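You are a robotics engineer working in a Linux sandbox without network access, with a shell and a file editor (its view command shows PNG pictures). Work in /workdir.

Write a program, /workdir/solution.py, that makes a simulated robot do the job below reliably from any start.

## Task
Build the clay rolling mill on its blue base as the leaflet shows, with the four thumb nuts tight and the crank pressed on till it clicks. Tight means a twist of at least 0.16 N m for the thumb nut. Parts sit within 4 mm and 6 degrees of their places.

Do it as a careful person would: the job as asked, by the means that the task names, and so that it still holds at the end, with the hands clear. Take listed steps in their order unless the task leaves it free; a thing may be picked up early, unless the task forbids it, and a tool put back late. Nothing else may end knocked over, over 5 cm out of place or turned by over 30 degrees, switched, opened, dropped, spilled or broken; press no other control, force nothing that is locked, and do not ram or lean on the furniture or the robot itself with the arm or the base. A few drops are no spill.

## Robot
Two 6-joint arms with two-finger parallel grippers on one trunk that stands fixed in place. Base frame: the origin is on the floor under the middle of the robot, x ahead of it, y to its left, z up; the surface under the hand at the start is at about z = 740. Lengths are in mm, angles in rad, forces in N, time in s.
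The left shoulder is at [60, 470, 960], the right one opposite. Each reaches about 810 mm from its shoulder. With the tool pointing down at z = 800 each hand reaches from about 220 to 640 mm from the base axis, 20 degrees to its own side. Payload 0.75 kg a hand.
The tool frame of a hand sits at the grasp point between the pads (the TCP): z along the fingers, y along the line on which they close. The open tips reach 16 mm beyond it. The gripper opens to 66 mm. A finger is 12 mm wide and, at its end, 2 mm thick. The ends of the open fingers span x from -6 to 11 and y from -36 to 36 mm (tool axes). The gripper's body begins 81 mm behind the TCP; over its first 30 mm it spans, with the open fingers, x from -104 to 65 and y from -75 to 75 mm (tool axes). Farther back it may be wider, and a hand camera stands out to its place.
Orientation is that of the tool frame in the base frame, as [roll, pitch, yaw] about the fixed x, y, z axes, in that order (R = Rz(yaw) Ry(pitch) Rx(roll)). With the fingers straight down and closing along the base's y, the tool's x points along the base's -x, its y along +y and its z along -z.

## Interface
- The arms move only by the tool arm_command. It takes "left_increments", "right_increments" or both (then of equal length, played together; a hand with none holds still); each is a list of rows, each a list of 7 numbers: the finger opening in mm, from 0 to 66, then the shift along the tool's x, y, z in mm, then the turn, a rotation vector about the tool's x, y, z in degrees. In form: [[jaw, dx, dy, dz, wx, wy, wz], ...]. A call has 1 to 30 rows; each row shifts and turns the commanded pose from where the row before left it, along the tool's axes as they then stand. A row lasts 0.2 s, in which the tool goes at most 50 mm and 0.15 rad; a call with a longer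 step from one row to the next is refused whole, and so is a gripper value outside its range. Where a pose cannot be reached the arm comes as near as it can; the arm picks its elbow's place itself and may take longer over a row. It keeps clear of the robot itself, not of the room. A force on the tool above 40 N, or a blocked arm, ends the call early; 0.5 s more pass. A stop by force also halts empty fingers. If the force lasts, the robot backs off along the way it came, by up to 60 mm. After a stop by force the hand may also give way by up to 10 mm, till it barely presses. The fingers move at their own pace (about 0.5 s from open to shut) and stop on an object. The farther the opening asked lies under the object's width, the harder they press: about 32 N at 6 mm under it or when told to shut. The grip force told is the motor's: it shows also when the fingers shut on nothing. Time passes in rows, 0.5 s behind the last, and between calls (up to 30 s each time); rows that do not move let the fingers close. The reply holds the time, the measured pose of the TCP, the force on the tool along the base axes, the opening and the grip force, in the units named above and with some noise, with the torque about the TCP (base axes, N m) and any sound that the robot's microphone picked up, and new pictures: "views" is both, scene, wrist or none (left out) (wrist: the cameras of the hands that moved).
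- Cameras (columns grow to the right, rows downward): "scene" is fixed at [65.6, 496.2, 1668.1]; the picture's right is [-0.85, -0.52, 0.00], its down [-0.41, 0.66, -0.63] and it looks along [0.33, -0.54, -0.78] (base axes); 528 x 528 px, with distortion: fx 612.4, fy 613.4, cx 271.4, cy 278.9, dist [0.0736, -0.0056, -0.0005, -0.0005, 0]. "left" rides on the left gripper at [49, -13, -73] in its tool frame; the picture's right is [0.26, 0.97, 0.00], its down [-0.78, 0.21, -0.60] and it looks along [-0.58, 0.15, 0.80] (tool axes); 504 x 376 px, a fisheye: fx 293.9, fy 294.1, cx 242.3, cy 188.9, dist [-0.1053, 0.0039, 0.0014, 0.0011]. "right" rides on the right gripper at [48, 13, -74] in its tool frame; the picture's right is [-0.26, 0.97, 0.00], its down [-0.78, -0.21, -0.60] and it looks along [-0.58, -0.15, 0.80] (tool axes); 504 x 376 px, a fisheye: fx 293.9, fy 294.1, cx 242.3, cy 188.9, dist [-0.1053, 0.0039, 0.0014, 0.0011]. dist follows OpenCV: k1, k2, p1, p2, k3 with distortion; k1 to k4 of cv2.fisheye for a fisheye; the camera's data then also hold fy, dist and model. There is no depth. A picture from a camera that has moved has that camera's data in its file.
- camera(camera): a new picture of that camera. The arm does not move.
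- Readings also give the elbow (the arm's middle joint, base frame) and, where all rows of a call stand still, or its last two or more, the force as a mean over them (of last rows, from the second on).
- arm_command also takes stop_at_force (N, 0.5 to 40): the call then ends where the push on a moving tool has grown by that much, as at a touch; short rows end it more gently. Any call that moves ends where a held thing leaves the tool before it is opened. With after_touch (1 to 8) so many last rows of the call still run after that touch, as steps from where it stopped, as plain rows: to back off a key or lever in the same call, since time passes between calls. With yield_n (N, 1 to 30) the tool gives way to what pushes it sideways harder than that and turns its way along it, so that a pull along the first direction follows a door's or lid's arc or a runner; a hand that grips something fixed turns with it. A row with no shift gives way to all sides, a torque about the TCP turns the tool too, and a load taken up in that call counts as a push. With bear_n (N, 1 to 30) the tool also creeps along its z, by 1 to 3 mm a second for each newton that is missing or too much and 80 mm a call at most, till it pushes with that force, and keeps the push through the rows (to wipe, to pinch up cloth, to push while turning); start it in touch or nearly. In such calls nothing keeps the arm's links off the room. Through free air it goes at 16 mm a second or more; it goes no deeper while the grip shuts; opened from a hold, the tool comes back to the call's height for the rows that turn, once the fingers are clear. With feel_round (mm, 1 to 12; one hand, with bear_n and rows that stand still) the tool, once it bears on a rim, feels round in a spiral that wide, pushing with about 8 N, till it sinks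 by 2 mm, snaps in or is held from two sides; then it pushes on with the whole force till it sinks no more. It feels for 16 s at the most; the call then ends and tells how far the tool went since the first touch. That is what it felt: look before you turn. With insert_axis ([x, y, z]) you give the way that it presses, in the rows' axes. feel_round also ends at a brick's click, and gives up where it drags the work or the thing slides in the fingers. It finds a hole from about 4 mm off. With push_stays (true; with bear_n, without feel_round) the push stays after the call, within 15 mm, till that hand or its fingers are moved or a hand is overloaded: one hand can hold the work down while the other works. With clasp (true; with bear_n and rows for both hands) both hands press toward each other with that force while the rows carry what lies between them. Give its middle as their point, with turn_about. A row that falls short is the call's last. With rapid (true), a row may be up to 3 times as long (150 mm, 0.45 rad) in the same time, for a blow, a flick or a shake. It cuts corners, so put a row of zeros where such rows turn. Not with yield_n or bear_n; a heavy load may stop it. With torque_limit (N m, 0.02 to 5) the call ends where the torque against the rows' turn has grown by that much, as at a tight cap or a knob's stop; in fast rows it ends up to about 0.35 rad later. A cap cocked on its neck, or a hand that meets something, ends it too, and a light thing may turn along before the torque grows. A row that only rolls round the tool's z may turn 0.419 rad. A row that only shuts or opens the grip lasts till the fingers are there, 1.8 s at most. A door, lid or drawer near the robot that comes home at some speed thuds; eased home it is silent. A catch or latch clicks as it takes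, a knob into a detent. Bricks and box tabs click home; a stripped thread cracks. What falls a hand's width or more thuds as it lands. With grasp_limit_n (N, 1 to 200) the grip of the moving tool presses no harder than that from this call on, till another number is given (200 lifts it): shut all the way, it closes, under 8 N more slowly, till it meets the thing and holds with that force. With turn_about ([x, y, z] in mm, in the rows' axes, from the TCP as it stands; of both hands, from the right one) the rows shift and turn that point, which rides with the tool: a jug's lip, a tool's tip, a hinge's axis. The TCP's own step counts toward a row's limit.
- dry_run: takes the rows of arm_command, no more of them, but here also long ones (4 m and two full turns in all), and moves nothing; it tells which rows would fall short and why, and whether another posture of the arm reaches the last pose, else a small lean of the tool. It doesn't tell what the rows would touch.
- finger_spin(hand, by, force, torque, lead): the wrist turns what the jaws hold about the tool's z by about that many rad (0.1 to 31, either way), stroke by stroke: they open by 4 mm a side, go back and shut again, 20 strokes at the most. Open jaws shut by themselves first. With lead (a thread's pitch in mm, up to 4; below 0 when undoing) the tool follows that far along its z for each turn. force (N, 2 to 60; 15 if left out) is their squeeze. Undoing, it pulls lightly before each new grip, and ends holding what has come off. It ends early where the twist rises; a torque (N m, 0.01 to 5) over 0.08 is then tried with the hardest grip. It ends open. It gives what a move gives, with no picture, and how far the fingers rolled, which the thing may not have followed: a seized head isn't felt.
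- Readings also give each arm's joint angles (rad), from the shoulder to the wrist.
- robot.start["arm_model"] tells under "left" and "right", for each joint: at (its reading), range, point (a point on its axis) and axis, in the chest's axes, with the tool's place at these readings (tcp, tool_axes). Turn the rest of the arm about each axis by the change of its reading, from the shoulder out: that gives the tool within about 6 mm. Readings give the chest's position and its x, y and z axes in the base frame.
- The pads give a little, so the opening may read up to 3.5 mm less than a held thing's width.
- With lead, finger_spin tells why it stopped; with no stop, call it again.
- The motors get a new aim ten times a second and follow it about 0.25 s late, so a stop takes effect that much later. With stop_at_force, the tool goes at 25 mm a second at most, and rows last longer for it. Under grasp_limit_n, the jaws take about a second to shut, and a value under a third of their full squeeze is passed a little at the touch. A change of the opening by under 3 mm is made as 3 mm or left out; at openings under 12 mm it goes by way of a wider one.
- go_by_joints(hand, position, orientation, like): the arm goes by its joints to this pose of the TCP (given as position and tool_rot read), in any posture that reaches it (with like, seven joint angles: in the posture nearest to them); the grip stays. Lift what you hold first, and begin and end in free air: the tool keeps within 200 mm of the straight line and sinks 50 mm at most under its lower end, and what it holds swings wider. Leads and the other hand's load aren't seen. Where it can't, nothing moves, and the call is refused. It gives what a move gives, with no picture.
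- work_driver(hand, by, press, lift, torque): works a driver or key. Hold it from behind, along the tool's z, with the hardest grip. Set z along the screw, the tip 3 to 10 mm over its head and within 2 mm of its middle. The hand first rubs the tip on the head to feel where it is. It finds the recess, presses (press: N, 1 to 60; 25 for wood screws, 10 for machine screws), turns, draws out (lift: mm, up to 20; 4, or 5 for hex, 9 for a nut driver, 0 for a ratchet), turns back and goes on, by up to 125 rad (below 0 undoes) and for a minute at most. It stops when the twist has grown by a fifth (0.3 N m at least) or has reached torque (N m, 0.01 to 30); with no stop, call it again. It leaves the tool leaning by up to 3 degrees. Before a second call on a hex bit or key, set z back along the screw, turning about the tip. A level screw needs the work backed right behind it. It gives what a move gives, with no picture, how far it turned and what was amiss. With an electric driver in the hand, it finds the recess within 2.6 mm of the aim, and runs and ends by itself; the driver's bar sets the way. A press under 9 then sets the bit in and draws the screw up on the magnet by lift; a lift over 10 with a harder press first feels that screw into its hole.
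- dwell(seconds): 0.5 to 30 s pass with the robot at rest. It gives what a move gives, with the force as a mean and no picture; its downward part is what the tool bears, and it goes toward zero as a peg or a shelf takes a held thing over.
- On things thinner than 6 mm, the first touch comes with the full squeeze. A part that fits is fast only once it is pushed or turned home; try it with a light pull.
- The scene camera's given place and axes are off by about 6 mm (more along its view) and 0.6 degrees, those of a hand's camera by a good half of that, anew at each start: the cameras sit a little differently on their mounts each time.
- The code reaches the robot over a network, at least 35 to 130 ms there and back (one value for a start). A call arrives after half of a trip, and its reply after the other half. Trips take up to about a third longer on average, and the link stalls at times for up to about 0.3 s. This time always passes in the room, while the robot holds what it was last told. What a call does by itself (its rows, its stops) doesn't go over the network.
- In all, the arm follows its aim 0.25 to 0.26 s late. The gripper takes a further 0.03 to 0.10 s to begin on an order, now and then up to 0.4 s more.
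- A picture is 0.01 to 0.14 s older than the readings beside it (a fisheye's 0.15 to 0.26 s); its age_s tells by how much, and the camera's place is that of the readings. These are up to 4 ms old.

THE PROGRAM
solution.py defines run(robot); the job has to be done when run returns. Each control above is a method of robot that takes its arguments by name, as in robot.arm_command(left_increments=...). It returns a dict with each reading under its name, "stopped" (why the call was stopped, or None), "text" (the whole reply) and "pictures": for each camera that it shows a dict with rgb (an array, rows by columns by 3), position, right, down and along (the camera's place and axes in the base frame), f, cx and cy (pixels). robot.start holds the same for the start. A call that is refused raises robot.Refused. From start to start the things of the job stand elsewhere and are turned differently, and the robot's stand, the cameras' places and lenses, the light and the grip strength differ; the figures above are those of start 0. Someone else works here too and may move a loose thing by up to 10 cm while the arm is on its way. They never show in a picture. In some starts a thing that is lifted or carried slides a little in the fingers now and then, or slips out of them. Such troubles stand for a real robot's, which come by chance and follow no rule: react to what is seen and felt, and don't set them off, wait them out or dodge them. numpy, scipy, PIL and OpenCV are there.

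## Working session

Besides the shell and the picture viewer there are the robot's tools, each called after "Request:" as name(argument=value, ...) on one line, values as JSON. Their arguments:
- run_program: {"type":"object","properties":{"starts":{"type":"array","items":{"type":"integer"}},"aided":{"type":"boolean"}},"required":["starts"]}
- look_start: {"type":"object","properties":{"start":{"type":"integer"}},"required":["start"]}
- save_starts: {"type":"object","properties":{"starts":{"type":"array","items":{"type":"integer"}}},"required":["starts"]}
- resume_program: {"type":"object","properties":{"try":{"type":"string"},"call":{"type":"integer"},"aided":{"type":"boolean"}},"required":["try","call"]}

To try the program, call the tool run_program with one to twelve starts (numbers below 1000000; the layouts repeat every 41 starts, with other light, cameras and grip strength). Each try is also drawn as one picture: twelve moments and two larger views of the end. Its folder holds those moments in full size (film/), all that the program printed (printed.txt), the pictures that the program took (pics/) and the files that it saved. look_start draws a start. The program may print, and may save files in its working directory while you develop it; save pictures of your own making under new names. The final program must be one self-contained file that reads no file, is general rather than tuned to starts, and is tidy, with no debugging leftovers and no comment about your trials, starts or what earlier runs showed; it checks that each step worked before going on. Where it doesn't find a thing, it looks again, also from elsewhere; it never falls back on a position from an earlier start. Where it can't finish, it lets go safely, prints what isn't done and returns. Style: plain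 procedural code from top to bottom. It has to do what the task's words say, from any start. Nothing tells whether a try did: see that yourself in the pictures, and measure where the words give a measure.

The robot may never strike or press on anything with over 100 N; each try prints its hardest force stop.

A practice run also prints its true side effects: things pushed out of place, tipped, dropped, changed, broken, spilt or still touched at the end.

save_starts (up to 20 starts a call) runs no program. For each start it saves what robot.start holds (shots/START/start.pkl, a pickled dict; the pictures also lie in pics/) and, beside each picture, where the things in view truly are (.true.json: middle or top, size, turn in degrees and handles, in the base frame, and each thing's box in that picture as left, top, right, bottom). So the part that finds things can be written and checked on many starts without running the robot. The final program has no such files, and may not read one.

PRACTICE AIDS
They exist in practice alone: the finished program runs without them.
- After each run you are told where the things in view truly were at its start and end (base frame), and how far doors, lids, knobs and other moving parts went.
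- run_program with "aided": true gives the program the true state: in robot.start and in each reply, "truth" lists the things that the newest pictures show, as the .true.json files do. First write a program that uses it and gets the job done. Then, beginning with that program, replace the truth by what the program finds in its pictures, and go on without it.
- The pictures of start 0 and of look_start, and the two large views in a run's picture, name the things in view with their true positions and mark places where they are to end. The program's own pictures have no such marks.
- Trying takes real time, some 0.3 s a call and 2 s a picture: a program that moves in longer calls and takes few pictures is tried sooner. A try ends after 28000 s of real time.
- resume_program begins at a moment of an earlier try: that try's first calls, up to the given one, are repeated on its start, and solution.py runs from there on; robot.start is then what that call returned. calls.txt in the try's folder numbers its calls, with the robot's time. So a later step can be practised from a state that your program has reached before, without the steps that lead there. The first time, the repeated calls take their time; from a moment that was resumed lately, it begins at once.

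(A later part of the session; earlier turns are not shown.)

```bash
cd /workdir && cat dev/src/i_task.py
```

```text
# ---------------------------------------------------------------- the job

def both_to(job, poses, pace=6.0):
    """Moves both tools at once, in step, on straight lines."""
    count = int(max(apart(arm.aim, T)[0] for arm, T in zip(job.arms, poses)) / pace) + 1
    moves = []
    for arm, T in zip(job.arms, poses):
        path = [joints_for(arm, between(arm.aim, T, (k + 1) / count)) for k in range(count)]
        moves.append((arm, aims_along(arm, path)))
        arm.aim = T
    return play(job, moves)


def draw_base(job, route):
    """Takes the base by its two near studs and slides it along the route."""
    holds = [stud_hold(job, arm, route) for arm in job.arms]
    if any(hold is None for hold in holds):
        raise Trouble("the hands cannot get at the base's studs")
    for arm, hold in zip(job.arms, holds):
        arm.jaw = 26.0
        travel(job, arm, backed(place_of(job.base) @ hold, 75), alone=arm is job.arms[0])
        look(job, arm)
        need_mill(job)
        if apart(route[0], place_of(job.base))[0] > 15:
            return
        glide(job, arm, backed(place_of(job.base) @ hold, 40))
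        settle(job, arm, backed(place_of(job.base) @ hold, 40), 1.5)
        glide(job, arm, place_of(job.base) @ hold, 8)
        settle(job, arm, place_of(job.base) @ hold, 1.0)
    for arm in job.arms:
        grip(job, arm, 0)
        arm.aim = true_pose(arm)
    if all(near_width(arm, 8) for arm in job.arms):
        aimed = here = upright(job.base)
        holds = [inverse(here) @ true_pose(arm) for arm in job.arms]
        for goal in route[1:]:
            for _ in range(9):
                miss = goal[:3, 3] - here[:3, 3]
                if norm(miss) < 4 and abs(heading(here)) < 1.5 * DEG or apart(aimed, here)[0] > 45:
                    break
                aimed = shift(miss * min(1, 45 / norm(miss))) @ aimed @ spin(-0.6 * Z * heading(here))
                ended = both_to(job, [aimed @ hold for hold in holds])
                left, right = (true_pose(arm)[:3, 3] for arm in job.arms)
                across = [holds[0][:3, 3] - holds[1][:3, 3], left - right]
                R = turn(Z * np.diff([np.arctan2(v[1], v[0]) for v in across])[0])
                middle = (left + right - R @ (holds[0][:3, 3] + holds[1][:3, 3])) / 2
                here = frame(R, [*middle[:2], TABLE])
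                if not ended:
                    aimed = here
                    for arm in job.arms:
                        arm.aim = true_pose(arm)
        both_to(job, [true_pose(arm) for arm in job.arms])
        put_on_table(job, job.base, here, 5, 3)
    for arm in job.arms:
        grip(job, arm, 26)
    for arm in job.arms:
        glide(job, arm, backed(true_pose(arm), 75))
        look(job, arm)
    for arm in job.arms:
        park(job, arm)


def persist(job, tries, step, *arguments):
    """Repeats a step till it tells that it is done. After a mishap it starts anew from what is seen."""
    trouble = Trouble("it takes too many steps")
    for _ in range(tries):
        try:
            empty_hands(job)
            if step(job, *arguments):
                return
        except Lost:
            raise
        except Trouble as mishap:
            trouble = mishap
    raise trouble


def bring_base_near(job):
    """One step toward having the base where both hands can work on it upright."""
    find_base(job)
    if job.route is None or apart(job.route[0], place_of(job.base))[0] > 15:
        job.route = route_for_base(job)
    if awkwardness(job, upright(job.base)) < awkwardness(job, job.route[-1]) + 1.5:
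        return True
    for kind in KINDS[1:]:
        search(job, kind, lambda: all_there(job, kind))
    way = next_clearing(job, job.route)
    if way is None:
        draw_base(job, job.route)
    else:
        move_part(job, way)
    return False


# ---------------------------------------------------------------- fitting the parts

ROLL_END, PITCH, TIGHT = 2.8, 1.25, 0.3


def tool_for(job, arm, seat, distance_out):
    """Where the tool stands when the part that it holds is that far from its seat."""
    return place_of(job.base) @ shift(seat.out * distance_out) @ seat.goal @ inverse(arm.held.pose)


def way_left(job, seat, thing):
    return seat.out @ (inverse(place_of(job.base)) @ place_of(thing) - seat.goal)[:3, 3]


def aim_at_seat(job, arm, seat):
    """Chooses how the held part is to sit, from how it lies in the fingers now."""
    way = way_to_fit(job, arm, seat, place_of(job.base), inverse(arm.held.pose), arm.width, obstacles(job), 2.5)
    if way.cost == np.inf:
        raise Trouble(f"the {seat.kind.name} cannot be fitted as it is held")
    seat.goal, seat.drop = inverse(place_of(job.base)) @ way.goal, way.drop


def back_out(job, arm, seat):
    """Gives up on a part that does not go in. Its like may be in the seat already."""
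    seat.doubtful = seat.kind.count > 1
    glide(job, arm, tool_for(job, arm, seat, seat.entry + 22), 8)
    raise Trouble(f"the {seat.kind.name} does not go in")


def rub_on(job, arm, seat):
    """Bears the crank's hub lightly on the end of the shaft and rubs it round there. Tells whether it has slipped on."""
    glide(job, arm, tool_for(job, arm, seat, 9), 3)
    for k in range(9):
        left, aside = way_left(job, seat, arm.held), 0.5 * np.sqrt(k) * turn(Y * 2.4 * k)[:, 2]
        if left < 13.7:
            return True
        nudge(job, arm, correction(arm, shift(aside) @ tool_for(job, arm, seat, left), arm.held.pose[:3, 3], (0.3,) * 3)[0])
    return False


def start_part(job, arm, seat):
    """Brings the held part onto its studs or its shaft, or into its grooves. Tells how far it has still to go."""
    depth = 9 if seat.kind in (NUT, CRANK) else max(seat.drop, seat.entry - 14)
    u, v = across(seat.out)
    for aside in (0 * u, 0 * u, u, -u, v, -v):
        glide(job, arm, tool_for(job, arm, seat, seat.entry + 5), 8)
        settle(job, arm, tool_for(job, arm, seat, seat.entry + 5), 1.0, arm.held.pose[:3, 3], tries=5)
        check_hand(job, arm)
        aside = shift(1.5 * aside)
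        settle(job, arm, aside @ tool_for(job, arm, seat, seat.entry + 4), 0.4, arm.held.pose[:3, 3])
        if rub_on(job, arm, seat) if seat.kind is CRANK else feed(job, arm, aside @ tool_for(job, arm, seat, depth), 3) < 3.5:
            return depth
    back_out(job, arm, seat)


def tuck_board(job, arm, seat):
    """Dips one corner of the board's foot into the pocket, slides it into the pocket's corner and stands the board up."""
    def tipped(corner, share, inset, depth):
        low = seat.pose[:3, 3] + corner * (9.5, 29.5, 0)
        tilt = spin(share * np.array([-2.5 * corner[1], 5 * corner[0], 0]) * DEG, low)
        aside = shift((1.1 - inset) * corner + (seat.entry - depth) * Z)
        return place_of(job.base) @ aside @ tilt @ seat.goal @ inverse(arm.held.pose)

    corners = sorted((np.array([s, t, 0]) for s in PAIR for t in PAIR), key=lambda c: strain(arm, tipped(c, 1, 3, -5), 2.5))
    at_first = arm.held.pose
    for corner in corners[0], corners[0], corners[1]:
        glide(job, arm, tipped(corner, 1, 3, -6), 8)
        settle(job, arm, tipped(corner, 1, 3, -6), 1.0, arm.held.pose[:3, 3], tries=5)
        check_hand(job, arm)
        settle(job, arm, tipped(corner, 1, 3, -3), 0.5, arm.held.pose[:3, 3])
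        for stage in (1, 3, 3), (1, -2, 4.5), (0.6, -0.5, 7.5), (0, 1.1, 8.5):
            feed(job, arm, tipped(corner, *stage), 2)
        check_hand(job, arm)
        if way_left(job, seat, arm.held) < 3:
            return 0
        if apart(at_first, arm.held.pose)[1] > 8:
            break
    back_out(job, arm, seat)


def hand_over(job, arm, seat, pose):
    """From now on the base carries the seat's part. The work on it may have moved the base a little."""
    arm.held, seat.part = None, seat.part or arm.held
    seat.part.carrier, seat.part.pose = job.base, pose
    loosen(job, job.base, (0.5, 0.5, 0), (0, 0, 0.3))
    loosen(job, seat.part, (0.7, 0.7, 1.5), 0.7, afresh=True)


def lower_part(job, arm, seat, depth):
    """Lowers a block, a roller or a board and lets it go. A block is kept outward, where it passes the roller's end."""
    outward = place_of(job.base)[:3, 1] * np.sign(seat.pose[1, 3])
    for aside in (1.2, 3, 4.5):
        short = 0
        while depth > seat.drop and short < 3.5:
            depth = max(seat.drop, depth - 30)
            short = feed(job, arm, shift(aside * outward) @ tool_for(job, arm, seat, depth), 8)
        if short < 3.5 or aside == 4.5:
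            break
        depth += short + 8
        glide(job, arm, shift((aside + 1.5) * outward) @ tool_for(job, arm, seat, depth), 4)
    centred = tool_for(job, arm, seat, way_left(job, seat, arm.held))
    ease(job, arm)
    grip(job, arm, arm.width + (12 if clearance(job, true_pose(arm), arm.width + 12, obstacles(job)) > 1.5 else 6))
    hand_over(job, arm, seat, seat.goal)
    glide(job, arm, backed(centred, 25), 10)


def draw_tight(job, arm):
    """Turns a nut on in small steps, as long as the fingers stay on it. Tells whether the twist has come to TIGHT."""
    twists, start = [0], true_pose(arm)
    while len(twists) < 12 and arm.joints[5] < ROLL_END + 0.1 and apart(start, true_pose(arm))[0] < 4:
        roll(job, arm, joints_of(arm, arm.command)[5] + 3 * DEG)
        twists.append(job.reply[arm.name + "_torque"][2])
        if min(twists[-2:]) > TIGHT - 0.05 and max(twists[-2:]) > TIGHT:
            return True
    return False


def nut_height(seat):
    return seat.part.pose[2, 3] - seat.pose[2, 3]


def over_nut(job, arm, seat, height):
    """The tool upright on a stud's axis, that high over the cap, and turned as it is now."""
    here = true_pose(arm)
    return frame(turn(np.cross(Z, here[:3, 2])) @ here[:3, :3], apply(place_of(job.base) @ seat.pose, Z * height))


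def over_cap(job, arm, seat):
    return (true_pose(arm) - place_of(job.base) @ seat.pose)[2, 3]


def grip_nut(job, arm, seat):
    """Turns the open fingers back, clear above the nut on its stud, and takes it anew. Tells whether they hold it."""
    for _ in range(3):
        glide(job, arm, over_nut(job, arm, seat, 44 + nut_height(seat)), 10)
        roll(job, arm, -ROLL_END)
        look(job, arm)
        need_mill(job)
        low = 24 + 0.7 * nut_height(seat)
        settle(job, arm, over_nut(job, arm, seat, low + 19), 1.0, slack=(0.5, 0.5, 2), tries=3)
        glide(job, arm, over_nut(job, arm, seat, low), 7)
        settle(job, arm, over_nut(job, arm, seat, low), 1.2, slack=(0.5, 0.5, 1.2), tries=4)
        if -3.5 < over_cap(job, arm, seat) - low < 4.5:
            ease(job, arm)
            grip(job, arm, 0)
            return near_width(arm, 25)
    return False


def tighten(job, arm, seat, height):
    """Runs the nut that the fingers hold on its stud down the thread, stroke by stroke, and draws it tight."""
    for _ in range(16):
        before = arm.joints[5]
        met = not roll(job, arm, ROLL_END, 0.4 if height > 3.5 else 0.2, torque_limit=0.12)
        seat.tight = met and over_cap(job, arm, seat) > 19.5 and draw_tight(job, arm)
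        height -= PITCH * (arm.joints[5] - before) / (2 * np.pi)
        grip(job, arm, 37)
        realign(job, arm)
        hand_over(job, arm, seat, shift(Z * max(height, 0)) @ seat.pose)
        if seat.tight:
            return
        if not grip_nut(job, arm, seat):
            break
        height = nut_height(seat)
    grip(job, arm, 37)


def press_crank(job, arm, seat):
    """Presses the crank along its shaft, straight and ever harder, till it clicks, and lets it go."""
    hub, inward, job.clicked = arm.held.pose[:3, 3], -place_of(job.base)[:3, :3] @ seat.out, False
    for _ in range(8):
        left = way_left(job, seat, arm.held)
        if left > 2 and not job.clicked:
            nudge(job, arm, correction(arm, tool_for(job, arm, seat, left - 2.5), hub, (0.5,) * 3)[0])
    for force in range(6, 32, 2):
        left = way_left(job, seat, arm.held)
        if -30 < left < 9 and not job.clicked:
            push(job, arm, tool_for(job, arm, seat, left), hub, force * inward)
    ease(job, arm)
    slid = -way_left(job, seat, arm.held)
    if slid > 2:
        put_on_table(job, job.base, shift(slid * inward) @ job.base.pose, 1.5 + slid / 5, 1 + slid / 8)
    if not job.clicked:
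        glide(job, arm, tool_for(job, arm, seat, seat.entry + 15), 5)
        raise Trouble("the crank does not click")
    grip(job, arm, 14)
    hand_over(job, arm, seat, seat.goal)
    glide(job, arm, shift(-3 * Y) @ backed(true_pose(arm), 25), 8)


def sits(job, arm, seat):
    """Takes a look, and tells whether the part is in its seat rather than hung up above it or gone."""
    if seat.kind is CRANK:
        guesses = [seat.pose @ spin(Y * a * DEG) for a in range(0, 360, 12)]
    else:
        guesses = [shift(Z * up) @ seat.goal @ spin(7 * DEG * tilt)
                   for up in (0, 4, 8, 14, *range(20, int(seat.entry) + 5, 8)) for tilt in (0 * X, X, -X, Y, -Y)]
    refit(job, look(job, arm), arm, seat.part, guesses, 1.5, 3)
    off, axis = inverse(seat.goal) @ seat.part.pose, 1 if seat.kind in (IDLER, DRIVER, CRANK) else 2
    return just_seen(job, seat.part) and norm(off[:3, 3]) < 4.5 and off[axis, axis] > np.cos(6 * DEG)


def check_seat(job, arm, seat):
    """Draws the hand back and looks at a fitted part from up to three places. One that does not sit is loose again."""
    glide(job, arm, shift(Z * 30) @ true_pose(arm))
    thing, views = seat.part, views_of(job, spot(seat.part))[:2]
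    while not sits(job, arm, seat):
        if not views:
            need_mill(job)
            if not just_seen(job, thing):
                seat.part = None
                forget(job, thing)
            elif seat.kind is not NUT:
                seat.part, thing.pose, thing.carrier = None, place_of(thing), None
                loosen(job, thing, 2, 2, afresh=True)
            raise Trouble(f"the {seat.kind.name} does not sit in its place")
        arm, T = views.pop(0)
        arm.jaw = 66.0
        travel(job, arm, T)
        hand_over(job, arm, seat, seat.goal)
    seat.done = seat.kind is not NUT or seat.tight


def fit_part(job, arm, seat):
    """Brings the held part to its seat, leaves it there and makes sure that it sits."""
    aim_at_seat(job, arm, seat)
    travel(job, arm, tool_for(job, arm, seat, seat.entry + 22))
    check_hand(job, arm)
    need_mill(job)
    aim_at_seat(job, arm, seat)
    depth = tuck_board(job, arm, seat) if seat.kind is BOARD else start_part(job, arm, seat)
    if seat.kind is NUT:
        tighten(job, arm, seat, 7.0)
    elif seat.kind is CRANK:
        press_crank(job, arm, seat)
    else:
        lower_part(job, arm, seat, depth)
    check_seat(job, arm, seat)


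def return_to_seat(job, seat):
    """Goes back to a nut that is not tight, or sees whether a part that fell over its seat has dropped into it."""
    find_base(job)
    site, cloud = place_of(job.base), obstacles(job, seat.part)
    _, arm, hold = fitting_holds(job, seat, site, cloud)[0]
    T = way_to_fit(job, arm, seat, site, hold.tool, hold.width, cloud).goal @ hold.tool
    arm.jaw, seat.goal = 42.0 if seat.kind is NUT else 66.0, seat.pose
    seat.part = seat.part or add_thing(job, seat.kind, seat.pose, 1, 1)
    hand_over(job, arm, seat, seat.pose)
    travel(job, arm, backed(T, 50))
    if seat.kind is NUT:
        sits(job, arm, seat)
        if just_seen(job, seat.part) and grip_nut(job, arm, seat):
            tighten(job, arm, seat, nut_height(seat))
        grip(job, arm, 37)
    check_seat(job, arm, seat)


def fill_seat(job, seat):
    """One step toward having a part in this seat."""
    fallen, job.fallen = job.fallen, None
    over_seat = fallen is seat.kind and norm((job.last_place[fallen.name] - apply(place_of(job.base), seat.pose[:3, 3]))[:2]) < 15
    if seat.part is not None or seat.doubtful or over_seat and seat.kind is not CRANK:
        seat.doubtful = False
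        return_to_seat(job, seat)
        return seat.done
    if fallen is not None:
        look_for(job, fallen, lambda: all_there(job, fallen), widely=False)
    if seat is job.seats[0] and not bring_base_near(job):
        return False
    find_base(job)
    search(job, seat.kind, lambda: loose(job, seat.kind))
    thing = max(loose(job, seat.kind), key=lambda t: on_mill(job, t))
    site, cloud = place_of(job.base), obstacles(job, thing)
    fitting = fitting_holds(job, seat, site, cloud)
    way = direct_way(job, seat.kind, place_of(thing), [] if stance_of(thing).then else fitting, cloud)
    if way.cost < np.inf:
        take(job, thing, way)
        fit_part(job, way.arm, seat)
        return seat.done
    way = next_move(job, thing, fitting, mill_cloud(job, site, seat), GRID[:0])
    if way.cost == np.inf:
        thing.doubtful = not on_mill(job, thing)
        raise Trouble(f"no hand gets hold of the {seat.kind.name}")
    move_part(job, way)
    return False


def begin(robot):
    arms = [make_arm(robot.start, name) for name in ("left", "right")]
    return Record(robot=robot, arms=arms, seats=make_seats(), things=[], base=None, route=None, count=0, looks=0,
                  edge=195, leaflet=(700, 0), last_place={}, fallen=None, clicked=False,
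                  watched=np.zeros(len(GRID)), bare=np.zeros(len(GRID)))


def clear_hands(job):
    for arm in job.arms:
        park(job, arm)
    return True


def run(robot):
    job = begin(robot)
    try:
        persist(job, 3, survey)
        for seat in job.seats:
            if not seat.done:
                persist(job, 40 if seat is job.seats[0] else 14, fill_seat, seat)
    except Trouble as trouble:
        print(f"Stopped, as {trouble}. Not fitted:", ", ".join(seat.kind.name for seat in job.seats if not seat.done))
    try:
        persist(job, 3, clear_hands)
    except Trouble as trouble:
        print(f"The hands are not clear, as {trouble}.")
```

```bash
cd /workdir && cat dev/src/a_geom.py dev/src/b_kin.py dev/src/c_move.py dev/src/d_kit.py
```

```text
"""Builds the clay rolling mill from its kit, in the order of the leaflet."""
from contextlib import suppress
from itertools import product
from types import SimpleNamespace as Record

import cv2
import numpy as np
from scipy.spatial.transform import Rotation

TABLE = 740.0
DEG = np.pi / 180
X, Y, Z = np.eye(3)
DOWN = np.diag([-1.0, 1.0, -1.0])


class Trouble(Exception):
    """A step did not work."""


class Lost(Trouble):
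    """A thing is nowhere to be seen, so that it is of no use to try again."""


# ---------------------------------------------------------------- geometry

def norm(v):
    return float(np.linalg.norm(v))


def unit(v):
    return np.asarray(v, float) / (norm(v) + 1e-12)


def turn(v):
    return cv2.Rodrigues(np.array(v, float))[0]


def turn_vector(R):
    return cv2.Rodrigues(np.array(R, float))[0].ravel()


def frame(R=np.eye(3), p=(0, 0, 0)):
    T = np.eye(4)
    T[:3, :3], T[:3, 3] = R, p
    return T


def shift(p):
    return frame(p=p)


def spin(v, about=(0, 0, 0)):
    R = turn(v)
    return frame(R, about - R @ about)


def inverse(T):
    return frame(T[:3, :3].T, -T[:3, :3].T @ T[:3, 3])


def apply(T, P):
    return np.asarray(P, float) @ T[:3, :3].T + T[:3, 3]


def from_step(v):
    return frame(turn(v[3:]), v[:3])


def to_step(T):
    """Shift and turn vector of a frame; exact also for very small turns."""
    R = T[:3, :3]
    w = np.array([R[2, 1] - R[1, 2], R[0, 2] - R[2, 0], R[1, 0] - R[0, 1]]) / 2
    return np.r_[T[:3, 3], w if np.trace(R) > 2.9999 else turn_vector(R)]


def apart(A, B):
    """Distance in mm and angle in degrees between two frames."""
    step = to_step(inverse(A) @ B)
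    return norm(step[:3]), norm(step[3:]) / DEG


def between(A, B, share):
    return A @ from_step(share * to_step(inverse(A) @ B))


def heading(T):
    return np.arctan2(T[1, 0], T[0, 0])


def pointing(p, yaw=0.0, lean=0.0, roll=0.0):
    """Tool frame at p whose fingers lean from straight down toward the bearing yaw."""
    return frame(turn(Z * yaw * DEG) @ turn(-Y * lean * DEG) @ DOWN @ turn(Z * roll * DEG), p)


# ---------------------------------------------------------------- arm kinematics

JOINT_LOW = np.array([-2.9, -1.55, 0.12, -3.03, 0.08, -3.03])
JOINT_HIGH = np.array([2.9, 1.412, 2.8, 3.03, 2.18, 3.03])
# Spread of an arm's own errors: joint zeros, sag under weight, stand, tool, link lengths, and a passing rest.
ARM_SPREAD = np.r_[np.array([1.5, 1.4, 1.5, 3.5, 1.8, 2.8, 0.5, 0.7, 2, 2]) * DEG, [4] * 3, [0.7 * DEG] * 2,
                   [2.5] * 3, [0.7 * DEG] * 2, [2] * 2, [0.5] * 3, [0.15 * DEG] * 3]


def make_arm(start, name):
    model = start["arm_model"][name]
    shoulder, elbow, wrist = (np.array(model["point"][j]) for j in (1, 3, 5))
    arm = Record(name=name, kind=None, grey=np.full(3, 130.0), knows_grey=False, knows_base=False, slopes=None,
                 side=1 if name == "left" else -1, jaw=66.0, held=None, way=np.zeros(6),
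                 shoulder=shoulder + start["chest position"], errors=np.zeros(len(ARM_SPREAD)),
                 links=np.array([norm(elbow - shoulder), norm(wrist - elbow), norm(model["tcp"] - wrist)]))
    take_readings(arm, start)
    arm.command = arm.sent = arm.faded_at = arm.read
    return arm


def take_readings(arm, reply):
    roll, pitch, yaw = reply[arm.name + "_tool_rot"]
    arm.read = frame(turn(Z * yaw) @ turn(Y * pitch) @ turn(X * roll), reply[arm.name + "_position"])
    arm.joints = joints_of(arm, arm.read)
    arm.gap, arm.posture = reply[arm.name + "_finger_gap"], list(reply[arm.name + "_joint angles"])


def reach(arm, T):
    """Distance from the shoulder to the wrist."""
    return norm(T[:3, 3] - arm.links[2] * T[:3, 2] - arm.shoulder)


def joints_of(arm, T):
    upper, lower, hand = arm.links
    w = T[:3, 3] - hand * T[:3, 2] - arm.shoulder
    bend = np.arccos(np.clip((w @ w - upper ** 2 - lower ** 2) / (2 * upper * lower), -1, 1))
    tilt = np.arctan2(np.hypot(w[0], w[1]), w[2]) - np.arctan2(lower * np.sin(bend), upper + lower * np.cos(bend))
    waist = np.arctan2(w[1], w[0])
    R = (turn(Z * waist) @ turn(Y * (tilt + bend))).T @ T[:3, :3]
    return np.array([waist, tilt, bend, np.arctan2(R[1, 2], R[0, 2]), np.arccos(np.clip(R[2, 2], -1, 1)),
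                     np.arctan2(R[2, 1], -R[2, 0])])


def chain(q, links):
    """Joint axes, points on them, and the tool frame, all from the shoulder."""
    R, p, axes, points = np.eye(3), np.zeros(3), [], []
    for axis, angle, length in zip((Z, Y, Y, Z, Y, Z), q, (0, links[0], links[1], 0, 0, links[2])):
        axes.append(R @ axis)
        points.append(p)
        R = R @ turn(axis * angle)
        p = p + R[:, 2] * length
    return np.array(axes), np.array(points), frame(R, p)


def pose_of(arm, q):
    """The tool's pose as the motors reckon it."""
    return shift(arm.shoulder) @ chain(q, arm.links)[2]


def moments(q, links):
    """How hard the arm's weight pulls on each joint, in a unit of its own."""
    axes, points, T = chain(q, links)
    centres, masses = np.array([points[2] / 2, (points[2] + points[4]) / 2, T[:3, 3] - 110 * T[:3, 2]]), (0.008, 0.007, 0.009)
    levers = np.array([masses[first:] @ (centres[first:] - p) for p, first in zip(points, (0, 0, 1, 2, 2, 2))])
    return levers[:, 0] * axes[:, 1] - levers[:, 1] * axes[:, 0]


def true_pose(arm, q=None, errors=None):
    """The tool's pose with the errors that the pictures have shown so far."""
    q = arm.joints if q is None else q
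    e = arm.errors if errors is None else errors
    T = chain(q + e[:6] + np.r_[0, e[6:10], 0] * moments(q, arm.links), arm.links + np.r_[e[20:22], 0])[2]
    return frame(turn([e[13], e[14], 0]), arm.shoulder + e[10:13]) @ T @ from_step(np.r_[e[15:20], 0] + e[22:])


def joints_for(arm, T):
    """The joint readings at which the tool truly stands at T."""
    goal = T
    for _ in range(5):
        q = joints_of(arm, goal)
        goal = pose_of(arm, q) @ inverse(true_pose(arm, q)) @ T
    return joints_of(arm, goal)


# ---------------------------------------------------------------- moving the soft arms

STIFFNESS = np.array([2850, 4100, 5000, 1260, 3300, 200]) / DEG  # N mm per rad


def friction(arm, q):
    """By how much friction lets each joint trail its aim."""
    return ([0.14, 0.64, 0.33, 0.15, 0.23, 0.21] + np.abs(moments(q, arm.links)) * [0, 0.08, 0.05, 0.2, 0.1, 0]) * DEG


def aim_for(arm, q, way=0):
    """The aim that holds the joints at q against the arm's weight and, if they are going this way, against friction."""
    return q - moments(q, arm.links) * [0, 0.197, 0.115, 0.55, 0.33, 0] * DEG + way * friction(arm, q)


def rows_for(arm, aims):
    rows = []
    for q in aims:
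        T = pose_of(arm, np.clip(q, JOINT_LOW, JOINT_HIGH))
        step = to_step(inverse(arm.command) @ T)
        pieces = int(max(norm(step[:3]) / 48, norm(step[3:]) / 0.145)) + 1
        for k in range(pieces):
            part = between(arm.command, T, 1 / (pieces - k))
            step = to_step(inverse(arm.command) @ part)
            rows.append([float(v) for v in np.r_[arm.jaw, step[:3], step[3:] / DEG]])
            arm.command = part
    return rows


def note_reply(job, reply):
    for arm in job.arms:
        take_readings(arm, reply)
    job.reply = reply
    job.clicked |= any(sound in str(reply.get("heard")) for sound in ("snap", "click"))


def near_width(arm, width):
    return -4.5 < arm.gap - width < 2.5


def realign(job, arm):
    """Sets the arm's aim anew where it stands. Rows are relative, so that any that fell short would tell on all later ones."""
    T = pose_of(arm, np.clip(aim_for(arm, arm.joints), JOINT_LOW, JOINT_HIGH))
    with suppress(job.robot.Refused):
        job.robot.go_by_joints(hand=arm.name, position=T[:3, 3].tolist(), like=arm.posture,
                               orientation=Rotation.from_matrix(T[:3, :3]).as_euler("xyz").tolist())
        arm.command, arm.sent, arm.way = T, T, np.zeros(6)


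def send(job, moves, **options):
    """Sends rows for one arm or both. Tells whether they ran to their end."""
    try:
        note_reply(job, job.robot.arm_command(**{arm.name + "_increments": rows for arm, rows in moves}, **options))
    except job.robot.Refused as refusal:
        for arm, _ in moves:
            arm.command = arm.sent
        raise Trouble(f"a move was refused: {refusal}")
    fell_short = "out of reach" in job.reply["text"]
    for arm, _ in moves:
        if job.reply["stopped"]:
            arm.command, arm.way = arm.read, np.zeros(6)
        if fell_short or job.reply["stopped"] and "torque_limit" not in options:
            realign(job, arm)
        arm.sent = arm.command
        if arm.held is not None and arm.jaw == 0 and arm.gap < arm.width - 4.5:
            thing, job.fallen = arm.held, arm.held.kind
            forget(job, thing)
            arm.held = None
            raise Trouble(f"the {thing.kind.name} slipped out of the fingers")
    return not job.reply["stopped"] and not fell_short


def play(job, moves, **options):
    """Plays joint aims for one arm or both. Tells whether they ran to their end."""
    moves = [(arm, rows_for(arm, aims)) for arm, aims in moves]
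    count = max(len(rows) for _, rows in moves)
    for arm, rows in moves:
        rows += [[arm.jaw, 0, 0, 0, 0, 0, 0]] * (count - len(rows))
    return all(send(job, [(arm, rows[k:k + 30]) for arm, rows in moves], **options) for k in range(0, count, 30))


def aims_along(arm, path):
    """Aims that lead each joint by its friction, so that the arm itself keeps to the path."""
    aims, last = [], arm.joints
    for q in path:
        arm.way = np.where(np.abs(q - last) > 0.02 * DEG, np.sign(q - last), arm.way)
        aims.append(aim_for(arm, q, arm.way))
        last = q
    return aims


def paced(arm, path, pace):
    """Takes points from a joint path, pace mm apart, with a soft start and end."""
    path = np.array([arm.joints, *path])
    poses = [pose_of(arm, q) for q in path]
    steps = [apart(a, b) for a, b in zip(poses, poses[1:])]
    way = np.r_[0, np.cumsum([max(mm / pace, degrees / min(7.5, pace / 3), 1e-6) for mm, degrees in steps])]
    count = int(way[-1]) + (3 if way[-1] > 1.5 else 1)
    speed = np.minimum(np.minimum(np.arange(count), np.arange(count)[::-1]) * 0.35 + 0.35, 1)
    marks = np.cumsum(speed) / speed.sum() * way[-1]
    return np.array([np.interp(marks, way, path[:, j]) for j in range(6)]).T


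def joints_along(arm, poses):
    """Joint readings for these poses. A wrist joint that would pass its end stays there."""
    return list(np.clip(np.unwrap([joints_for(arm, T) for T in poses], axis=0), JOINT_LOW, JOINT_HIGH))


def straight(arm, A, B):
    count = int(max(apart(A, B)[0] / 12, apart(A, B)[1] / 4)) + 1
    return joints_along(arm, [between(A, B, k / count) for k in range(count + 1)])[1:]


def follow(job, arm, path, pace=35.0):
    return play(job, [(arm, aims_along(arm, paced(arm, path, pace)))])


def glide(job, arm, T, pace=15.0):
    """Moves the tool on a straight line to its true pose T."""
    return follow(job, arm, straight(arm, true_pose(arm), T), pace)


def rest(job, arm, **options):
    return play(job, [(arm, [joints_of(arm, arm.command)])], **options)


def ease(job, arm):
    """Takes the strain off the joints where they stand, so that they do not creep on."""
    arm.way = np.zeros(6)
    play(job, [(arm, [aim_for(arm, arm.joints)])])


def grip(job, arm, opening, **options):
    arm.jaw = float(np.clip(opening, 0, 66))
    rest(job, arm, **options)


def roll(job, arm, to, step=0.4, **options):
    """Turns the last joint alone, to this angle. Tells whether it got there."""
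    angle = to - joints_of(arm, arm.command)[5]
    count = int(abs(angle) / step) + 1
    arm.command = arm.command @ spin(Z * angle)
    return send(job, [(arm, [[arm.jaw, 0, 0, 0, 0, 0, float(angle / count / DEG)]] * count)], **options)


def correction(arm, T, point, slack):
    """The joint step that best brings the tool to T, judged at a point of the tool."""
    now = true_pose(arm)
    axes, points, _ = chain(arm.joints, arm.links)
    at = apply(now, point)
    J = np.c_[np.cross(axes, at - arm.shoulder - points), axes].T
    miss = np.r_[apply(T, point) - at, turn_vector(T[:3, :3] @ now[:3, :3].T)]
    weight = 1 / np.r_[slack, [0.5 * DEG] * 3]
    A = J * weight[:, None]
    ease = np.array([2, 0.2, 0.4, 0.15, 0.15, 0.5]) * DEG
    return np.linalg.solve(A.T @ A + np.diag(ease ** -2), A.T @ (weight * miss)), miss


def nudge(job, arm, step, stuck=0):
    """Moves the joints by a small step. One that turns round, or that is stuck, has its friction to overcome first."""
    step = step * min(1, 6 * DEG / (np.abs(step).max() + 1e-9))
    active = np.abs(step) > np.array([0.03, 0.12, 0.07, 0.12, 0.12, 0.15]) * DEG
    way = np.where(active, np.sign(step), arm.way)
    share = np.where(way != arm.way, np.abs(way - arm.way) * [0.6, 0.88, 0.5, 0.6, 0.5, 0.6], stuck * np.array([0, 0.2, 0, 0, 0, 0]))
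    arm.way = way
    return play(job, [(arm, [joints_of(arm, arm.command) + active * (0.9 * step + way * share * friction(arm, arm.joints))])])


def settle(job, arm, T, within=0.6, point=(0, 0, 0), slack=(0.4, 0.4, 1.0), tries=8):
    """Corrects the aim from the readings till the tool stands at T in free air. Tells by how much it is still off."""
    stuck = 0
    for left in range(tries, -1, -1):
        step, miss = correction(arm, T, point, slack)
        near = norm(miss[:3] / slack) * min(slack) < within and norm(miss[3:]) < (0.5 + 0.5 * within) * DEG
        before = arm.joints
        if near or left == 0 or not nudge(job, arm, step, stuck):
            return norm(miss[:3])
        stuck = np.sign(step) * (arm.joints - before) < 0.1 * DEG


def push(job, arm, T, point, force):
    """Aims beyond T, for each joint by as much as it gives way when that point of the tool bears this force."""
    q = joints_for(arm, T)
    axes, points, tool = chain(q, arm.links)
    give = np.cross(axes, apply(tool, point) - points) @ force / STIFFNESS
    arm.way = np.sign(give)
    return play(job, [(arm, [aim_for(arm, q, arm.way * [1, 0, 0, 1, 1, 1]) + give] * 2)])

# ---------------------------------------------------------------- the kit's shapes

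def box(x, y, z, colour=None):
    low, high = np.array([x, y, z], float).T
    return Record(form="box", a=low, b=high, colour=colour)


def rod(a, b, r, colour=None):
    return Record(form="rod", a=np.array(a, float), b=np.array(b, float), r=r, colour=colour)


def across(n):
    u = unit(np.cross(n, X if abs(n[0]) < 0.8 else Y))
    return u, np.cross(n, u)


def line(a, b, gap=3.0):
    """Points on an edge, each with the edge's direction."""
    a, b = np.array(a, float), np.array(b, float)
    count = max(2, round(norm(b - a) / gap))
    return np.c_[a + (np.arange(count)[:, None] + 0.5) / count * (b - a), np.tile(unit(b - a), (count, 1))]


def ring(centre, n, r, gap=3.0):
    u, v = across(n)
    angle = np.linspace(0, 2 * np.pi, max(12, int(6.3 * r / gap)), endpoint=False)[:, None]
    return np.c_[centre + r * (np.cos(angle) * u + np.sin(angle) * v), np.cos(angle) * v - np.sin(angle) * u]


def edges_of(solid):
    if solid.form == "rod":
        return np.vstack([ring(end, unit(solid.b - solid.a), solid.r) for end in (solid.a, solid.b)])
    corners = [np.where(high, solid.b, solid.a) for high in product((0, 1), repeat=3)]
    return np.vstack([line(corners[k], corners[k | bit]) for k in range(8) for bit in (1, 2, 4) if not k & bit])


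def skin_of(solid, gap=5.0):
    """Points on the faces of a solid."""
    if solid.form == "rod":
        n = unit(solid.b - solid.a)
        rings = [ring(c, n, solid.r, gap) for c in line(solid.a, solid.b, gap)[:, :3]]
        rings += [ring(c, n, 0.7 * solid.r, gap) for c in (solid.a, solid.b)]
        return np.vstack(rings)[:, :3]
    marks = [line(X * a, X * b, gap)[:, 0] for a, b in zip(solid.a, solid.b)]
    return np.array([p for k in range(3) for p in product(*marks[:k], (solid.a[k], solid.b[k]), *marks[k + 1:])])


def distance(solids, P):
    """Distance of each point from the nearest of the solids; below zero inside."""
    nearest = np.full(len(P), 1e3)
    for s in solids:
        if s.form == "box":
            out = np.maximum(s.a - P, P - s.b)
        else:
            n, Q = unit(s.b - s.a), P - (s.a + s.b) / 2
            out = np.c_[np.abs(Q @ n) - norm(s.b - s.a) / 2, np.linalg.norm(Q - np.outer(Q @ n, n), axis=1) - s.r]
        nearest = np.minimum(nearest, np.linalg.norm(np.maximum(out, 0), axis=1) + np.minimum(out.max(1), 0))
    return nearest


def make_kind(name, count, solids, marks=(), lies=0.0, period=np.pi):
    """marks: edges of holes; lies: height of its origin when at rest; period: turn after which it looks alike."""
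    kind = Record(name=name, count=count, solids=solids, lies=lies, period=period, twin=None)
    kind.rims = [edges_of(s)[:, :3] for s in solids]
    kind.edges = np.vstack([edges_of(s) for s in solids] + list(marks))
    skins = [skin_of(s) for s in solids]
    kind.skin = np.vstack(skins)
    kind.paint = np.concatenate([[s.colour or ""] * len(p) for s, p in zip(solids, skins)])
    kind.cloud = np.vstack(kind.rims + skins)
    kind.middle = (kind.cloud.min(0) + kind.cloud.max(0)) / 2
    kind.radius = np.linalg.norm(kind.cloud - kind.middle, axis=1).max()
    kind.colour = solids[0].colour
    return kind


PLATE, STUD_TOP, STUD_X, STUD_Y, POCKET_X = 16.0, 126.0, 27.0, 66.2, 45.0
PAIR = (-1, 1)


def make_block(name, height, colour, groove=None):
    """groove: the height of the groove for a roller's journal, if only the top or the bottom has one."""
    holes = [ring(np.array([s * STUD_X, 0, height]), Z, 4.8, 2) for s in PAIR]
    kind = make_kind(name, 2, [box((-39, 39), (-10, 10), (0.9, height), colour)], holes)
    if groove is not None:
        inward = np.sign(height / 2 - groove)
        strips = [([(y, groove) for y in (-4, 0, 4)], -inward * Z)]
        strips += [([(s * 10, groove + inward * z) for z in (1.5, 2.2, 3)], s * Y) for s in PAIR]
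        kind.strips = [(np.array([(x, y, z) for y, z in rows for x in range(-8, 9)]), n) for rows, n in strips]
        kind.twin = spin(X * np.pi, Z * height / 2)
    return kind


def make_roller(name, journal, colour):
    solids = [rod((0, -54.5, 0), (0, 54.5, 0), 16, colour), rod((0, 0.6 - journal, 0), (0, 77.4, 0), 4.9)]
    return make_kind(name, 1, solids, lies=22.0, period=np.pi if journal == 78 else 2 * np.pi)


POCKET = [(-10.6, -30.7), (10.6, -30.7), (10.6, 30.7), (-10.6, 30.7)]
BASE = make_kind("base", 1, [box((-75, 75), (-90, 90), (3, PLATE), "blue")] + [
    rod((s * STUD_X, t * STUD_Y, PLATE), (s * STUD_X, t * STUD_Y, STUD_TOP - 3), 3.8) for s in PAIR for t in PAIR], [
    line((s * POCKET_X + a[0], a[1], PLATE), (s * POCKET_X + b[0], b[1], PLATE))
    for s in PAIR for a, b in zip(POCKET, POCKET[1:] + POCKET)])
BEARING = make_block("bearing block", 30, "black", groove=30)
SPACER = make_block("spacer", 37, "red")
CAP = make_block("cap", 30, "yellow", groove=0)
IDLER = make_roller("idle roller", 78, "white")
DRIVER = make_roller("drive roller", 98, "green")
DRIVER.twin = spin(Z * np.pi)
LONG_END = Record(edges=np.zeros((0, 6)), solids=[rod(Y * -83, Y * -96, 4.8)])
BOARD = make_kind("feed board", 2, [
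    box((-26, 26), (-52, 52), (49, 54), "wood"), box((-9.5, 9.5), (-29.5, 29.5), (0, 49), "wood"),
    box((-26, 26), (-52, -44.3), (54, 70), "wood"), box((-26, 26), (44.3, 52), (54, 70), "wood")])
NUT = make_kind("thumb nut", 4, [rod(Z * 6.5, Z * 17.8, 12.5, "yellow"), rod(Z * 0.9, Z * 6.5, 8.3, "yellow")],
                [ring(Z * 17.8, Z, 4, 2)], period=0.1)
CRANK = make_kind("crank", 1, [
    rod((45.5, -24.5, 0), (45.5, -52.5, 0), 10.2, "orange"), rod((0, -0.4, 0), (0, -16, 0), 10.8, "black"),
    box((-9.5, 55), (-23.6, -16.3), (-9.3, 9.3), "black")], [ring(np.zeros(3), Y, 5.5, 2)], lies=11.0, period=2 * np.pi)
KINDS = [BASE, BOARD, DRIVER, IDLER, SPACER, CAP, CRANK, BEARING, NUT]
# The wooden rest is placed from the rollers that lie on it.
REST = make_kind("roller rest", 1, [box((-57, 57), (-36, 36), (0, 6), "wood"),
                                    *(box((-55, 55), y, (6, 12), "wood") for y in ((-36, -25), (25, 36)))])

# One finger, from its pad outward, as two convex pieces.
FINGER = [np.array([(9.5, -0.5, 17.5), (-2, -0.5, 17.5), (9.5, 2.5, 17.5), (-28, 6, -56), (-28, 24, -56),
                    (19, 0, -38), (20.5, 26, -38)]),
          np.array([(x, y, z) for y in (3.5, 25.5) for x, z in (
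              (19, -36), (24.5, -39.5), (27, -46), (26.5, -53), (23, -75), (-28, -75), (-28, -55))])]
```

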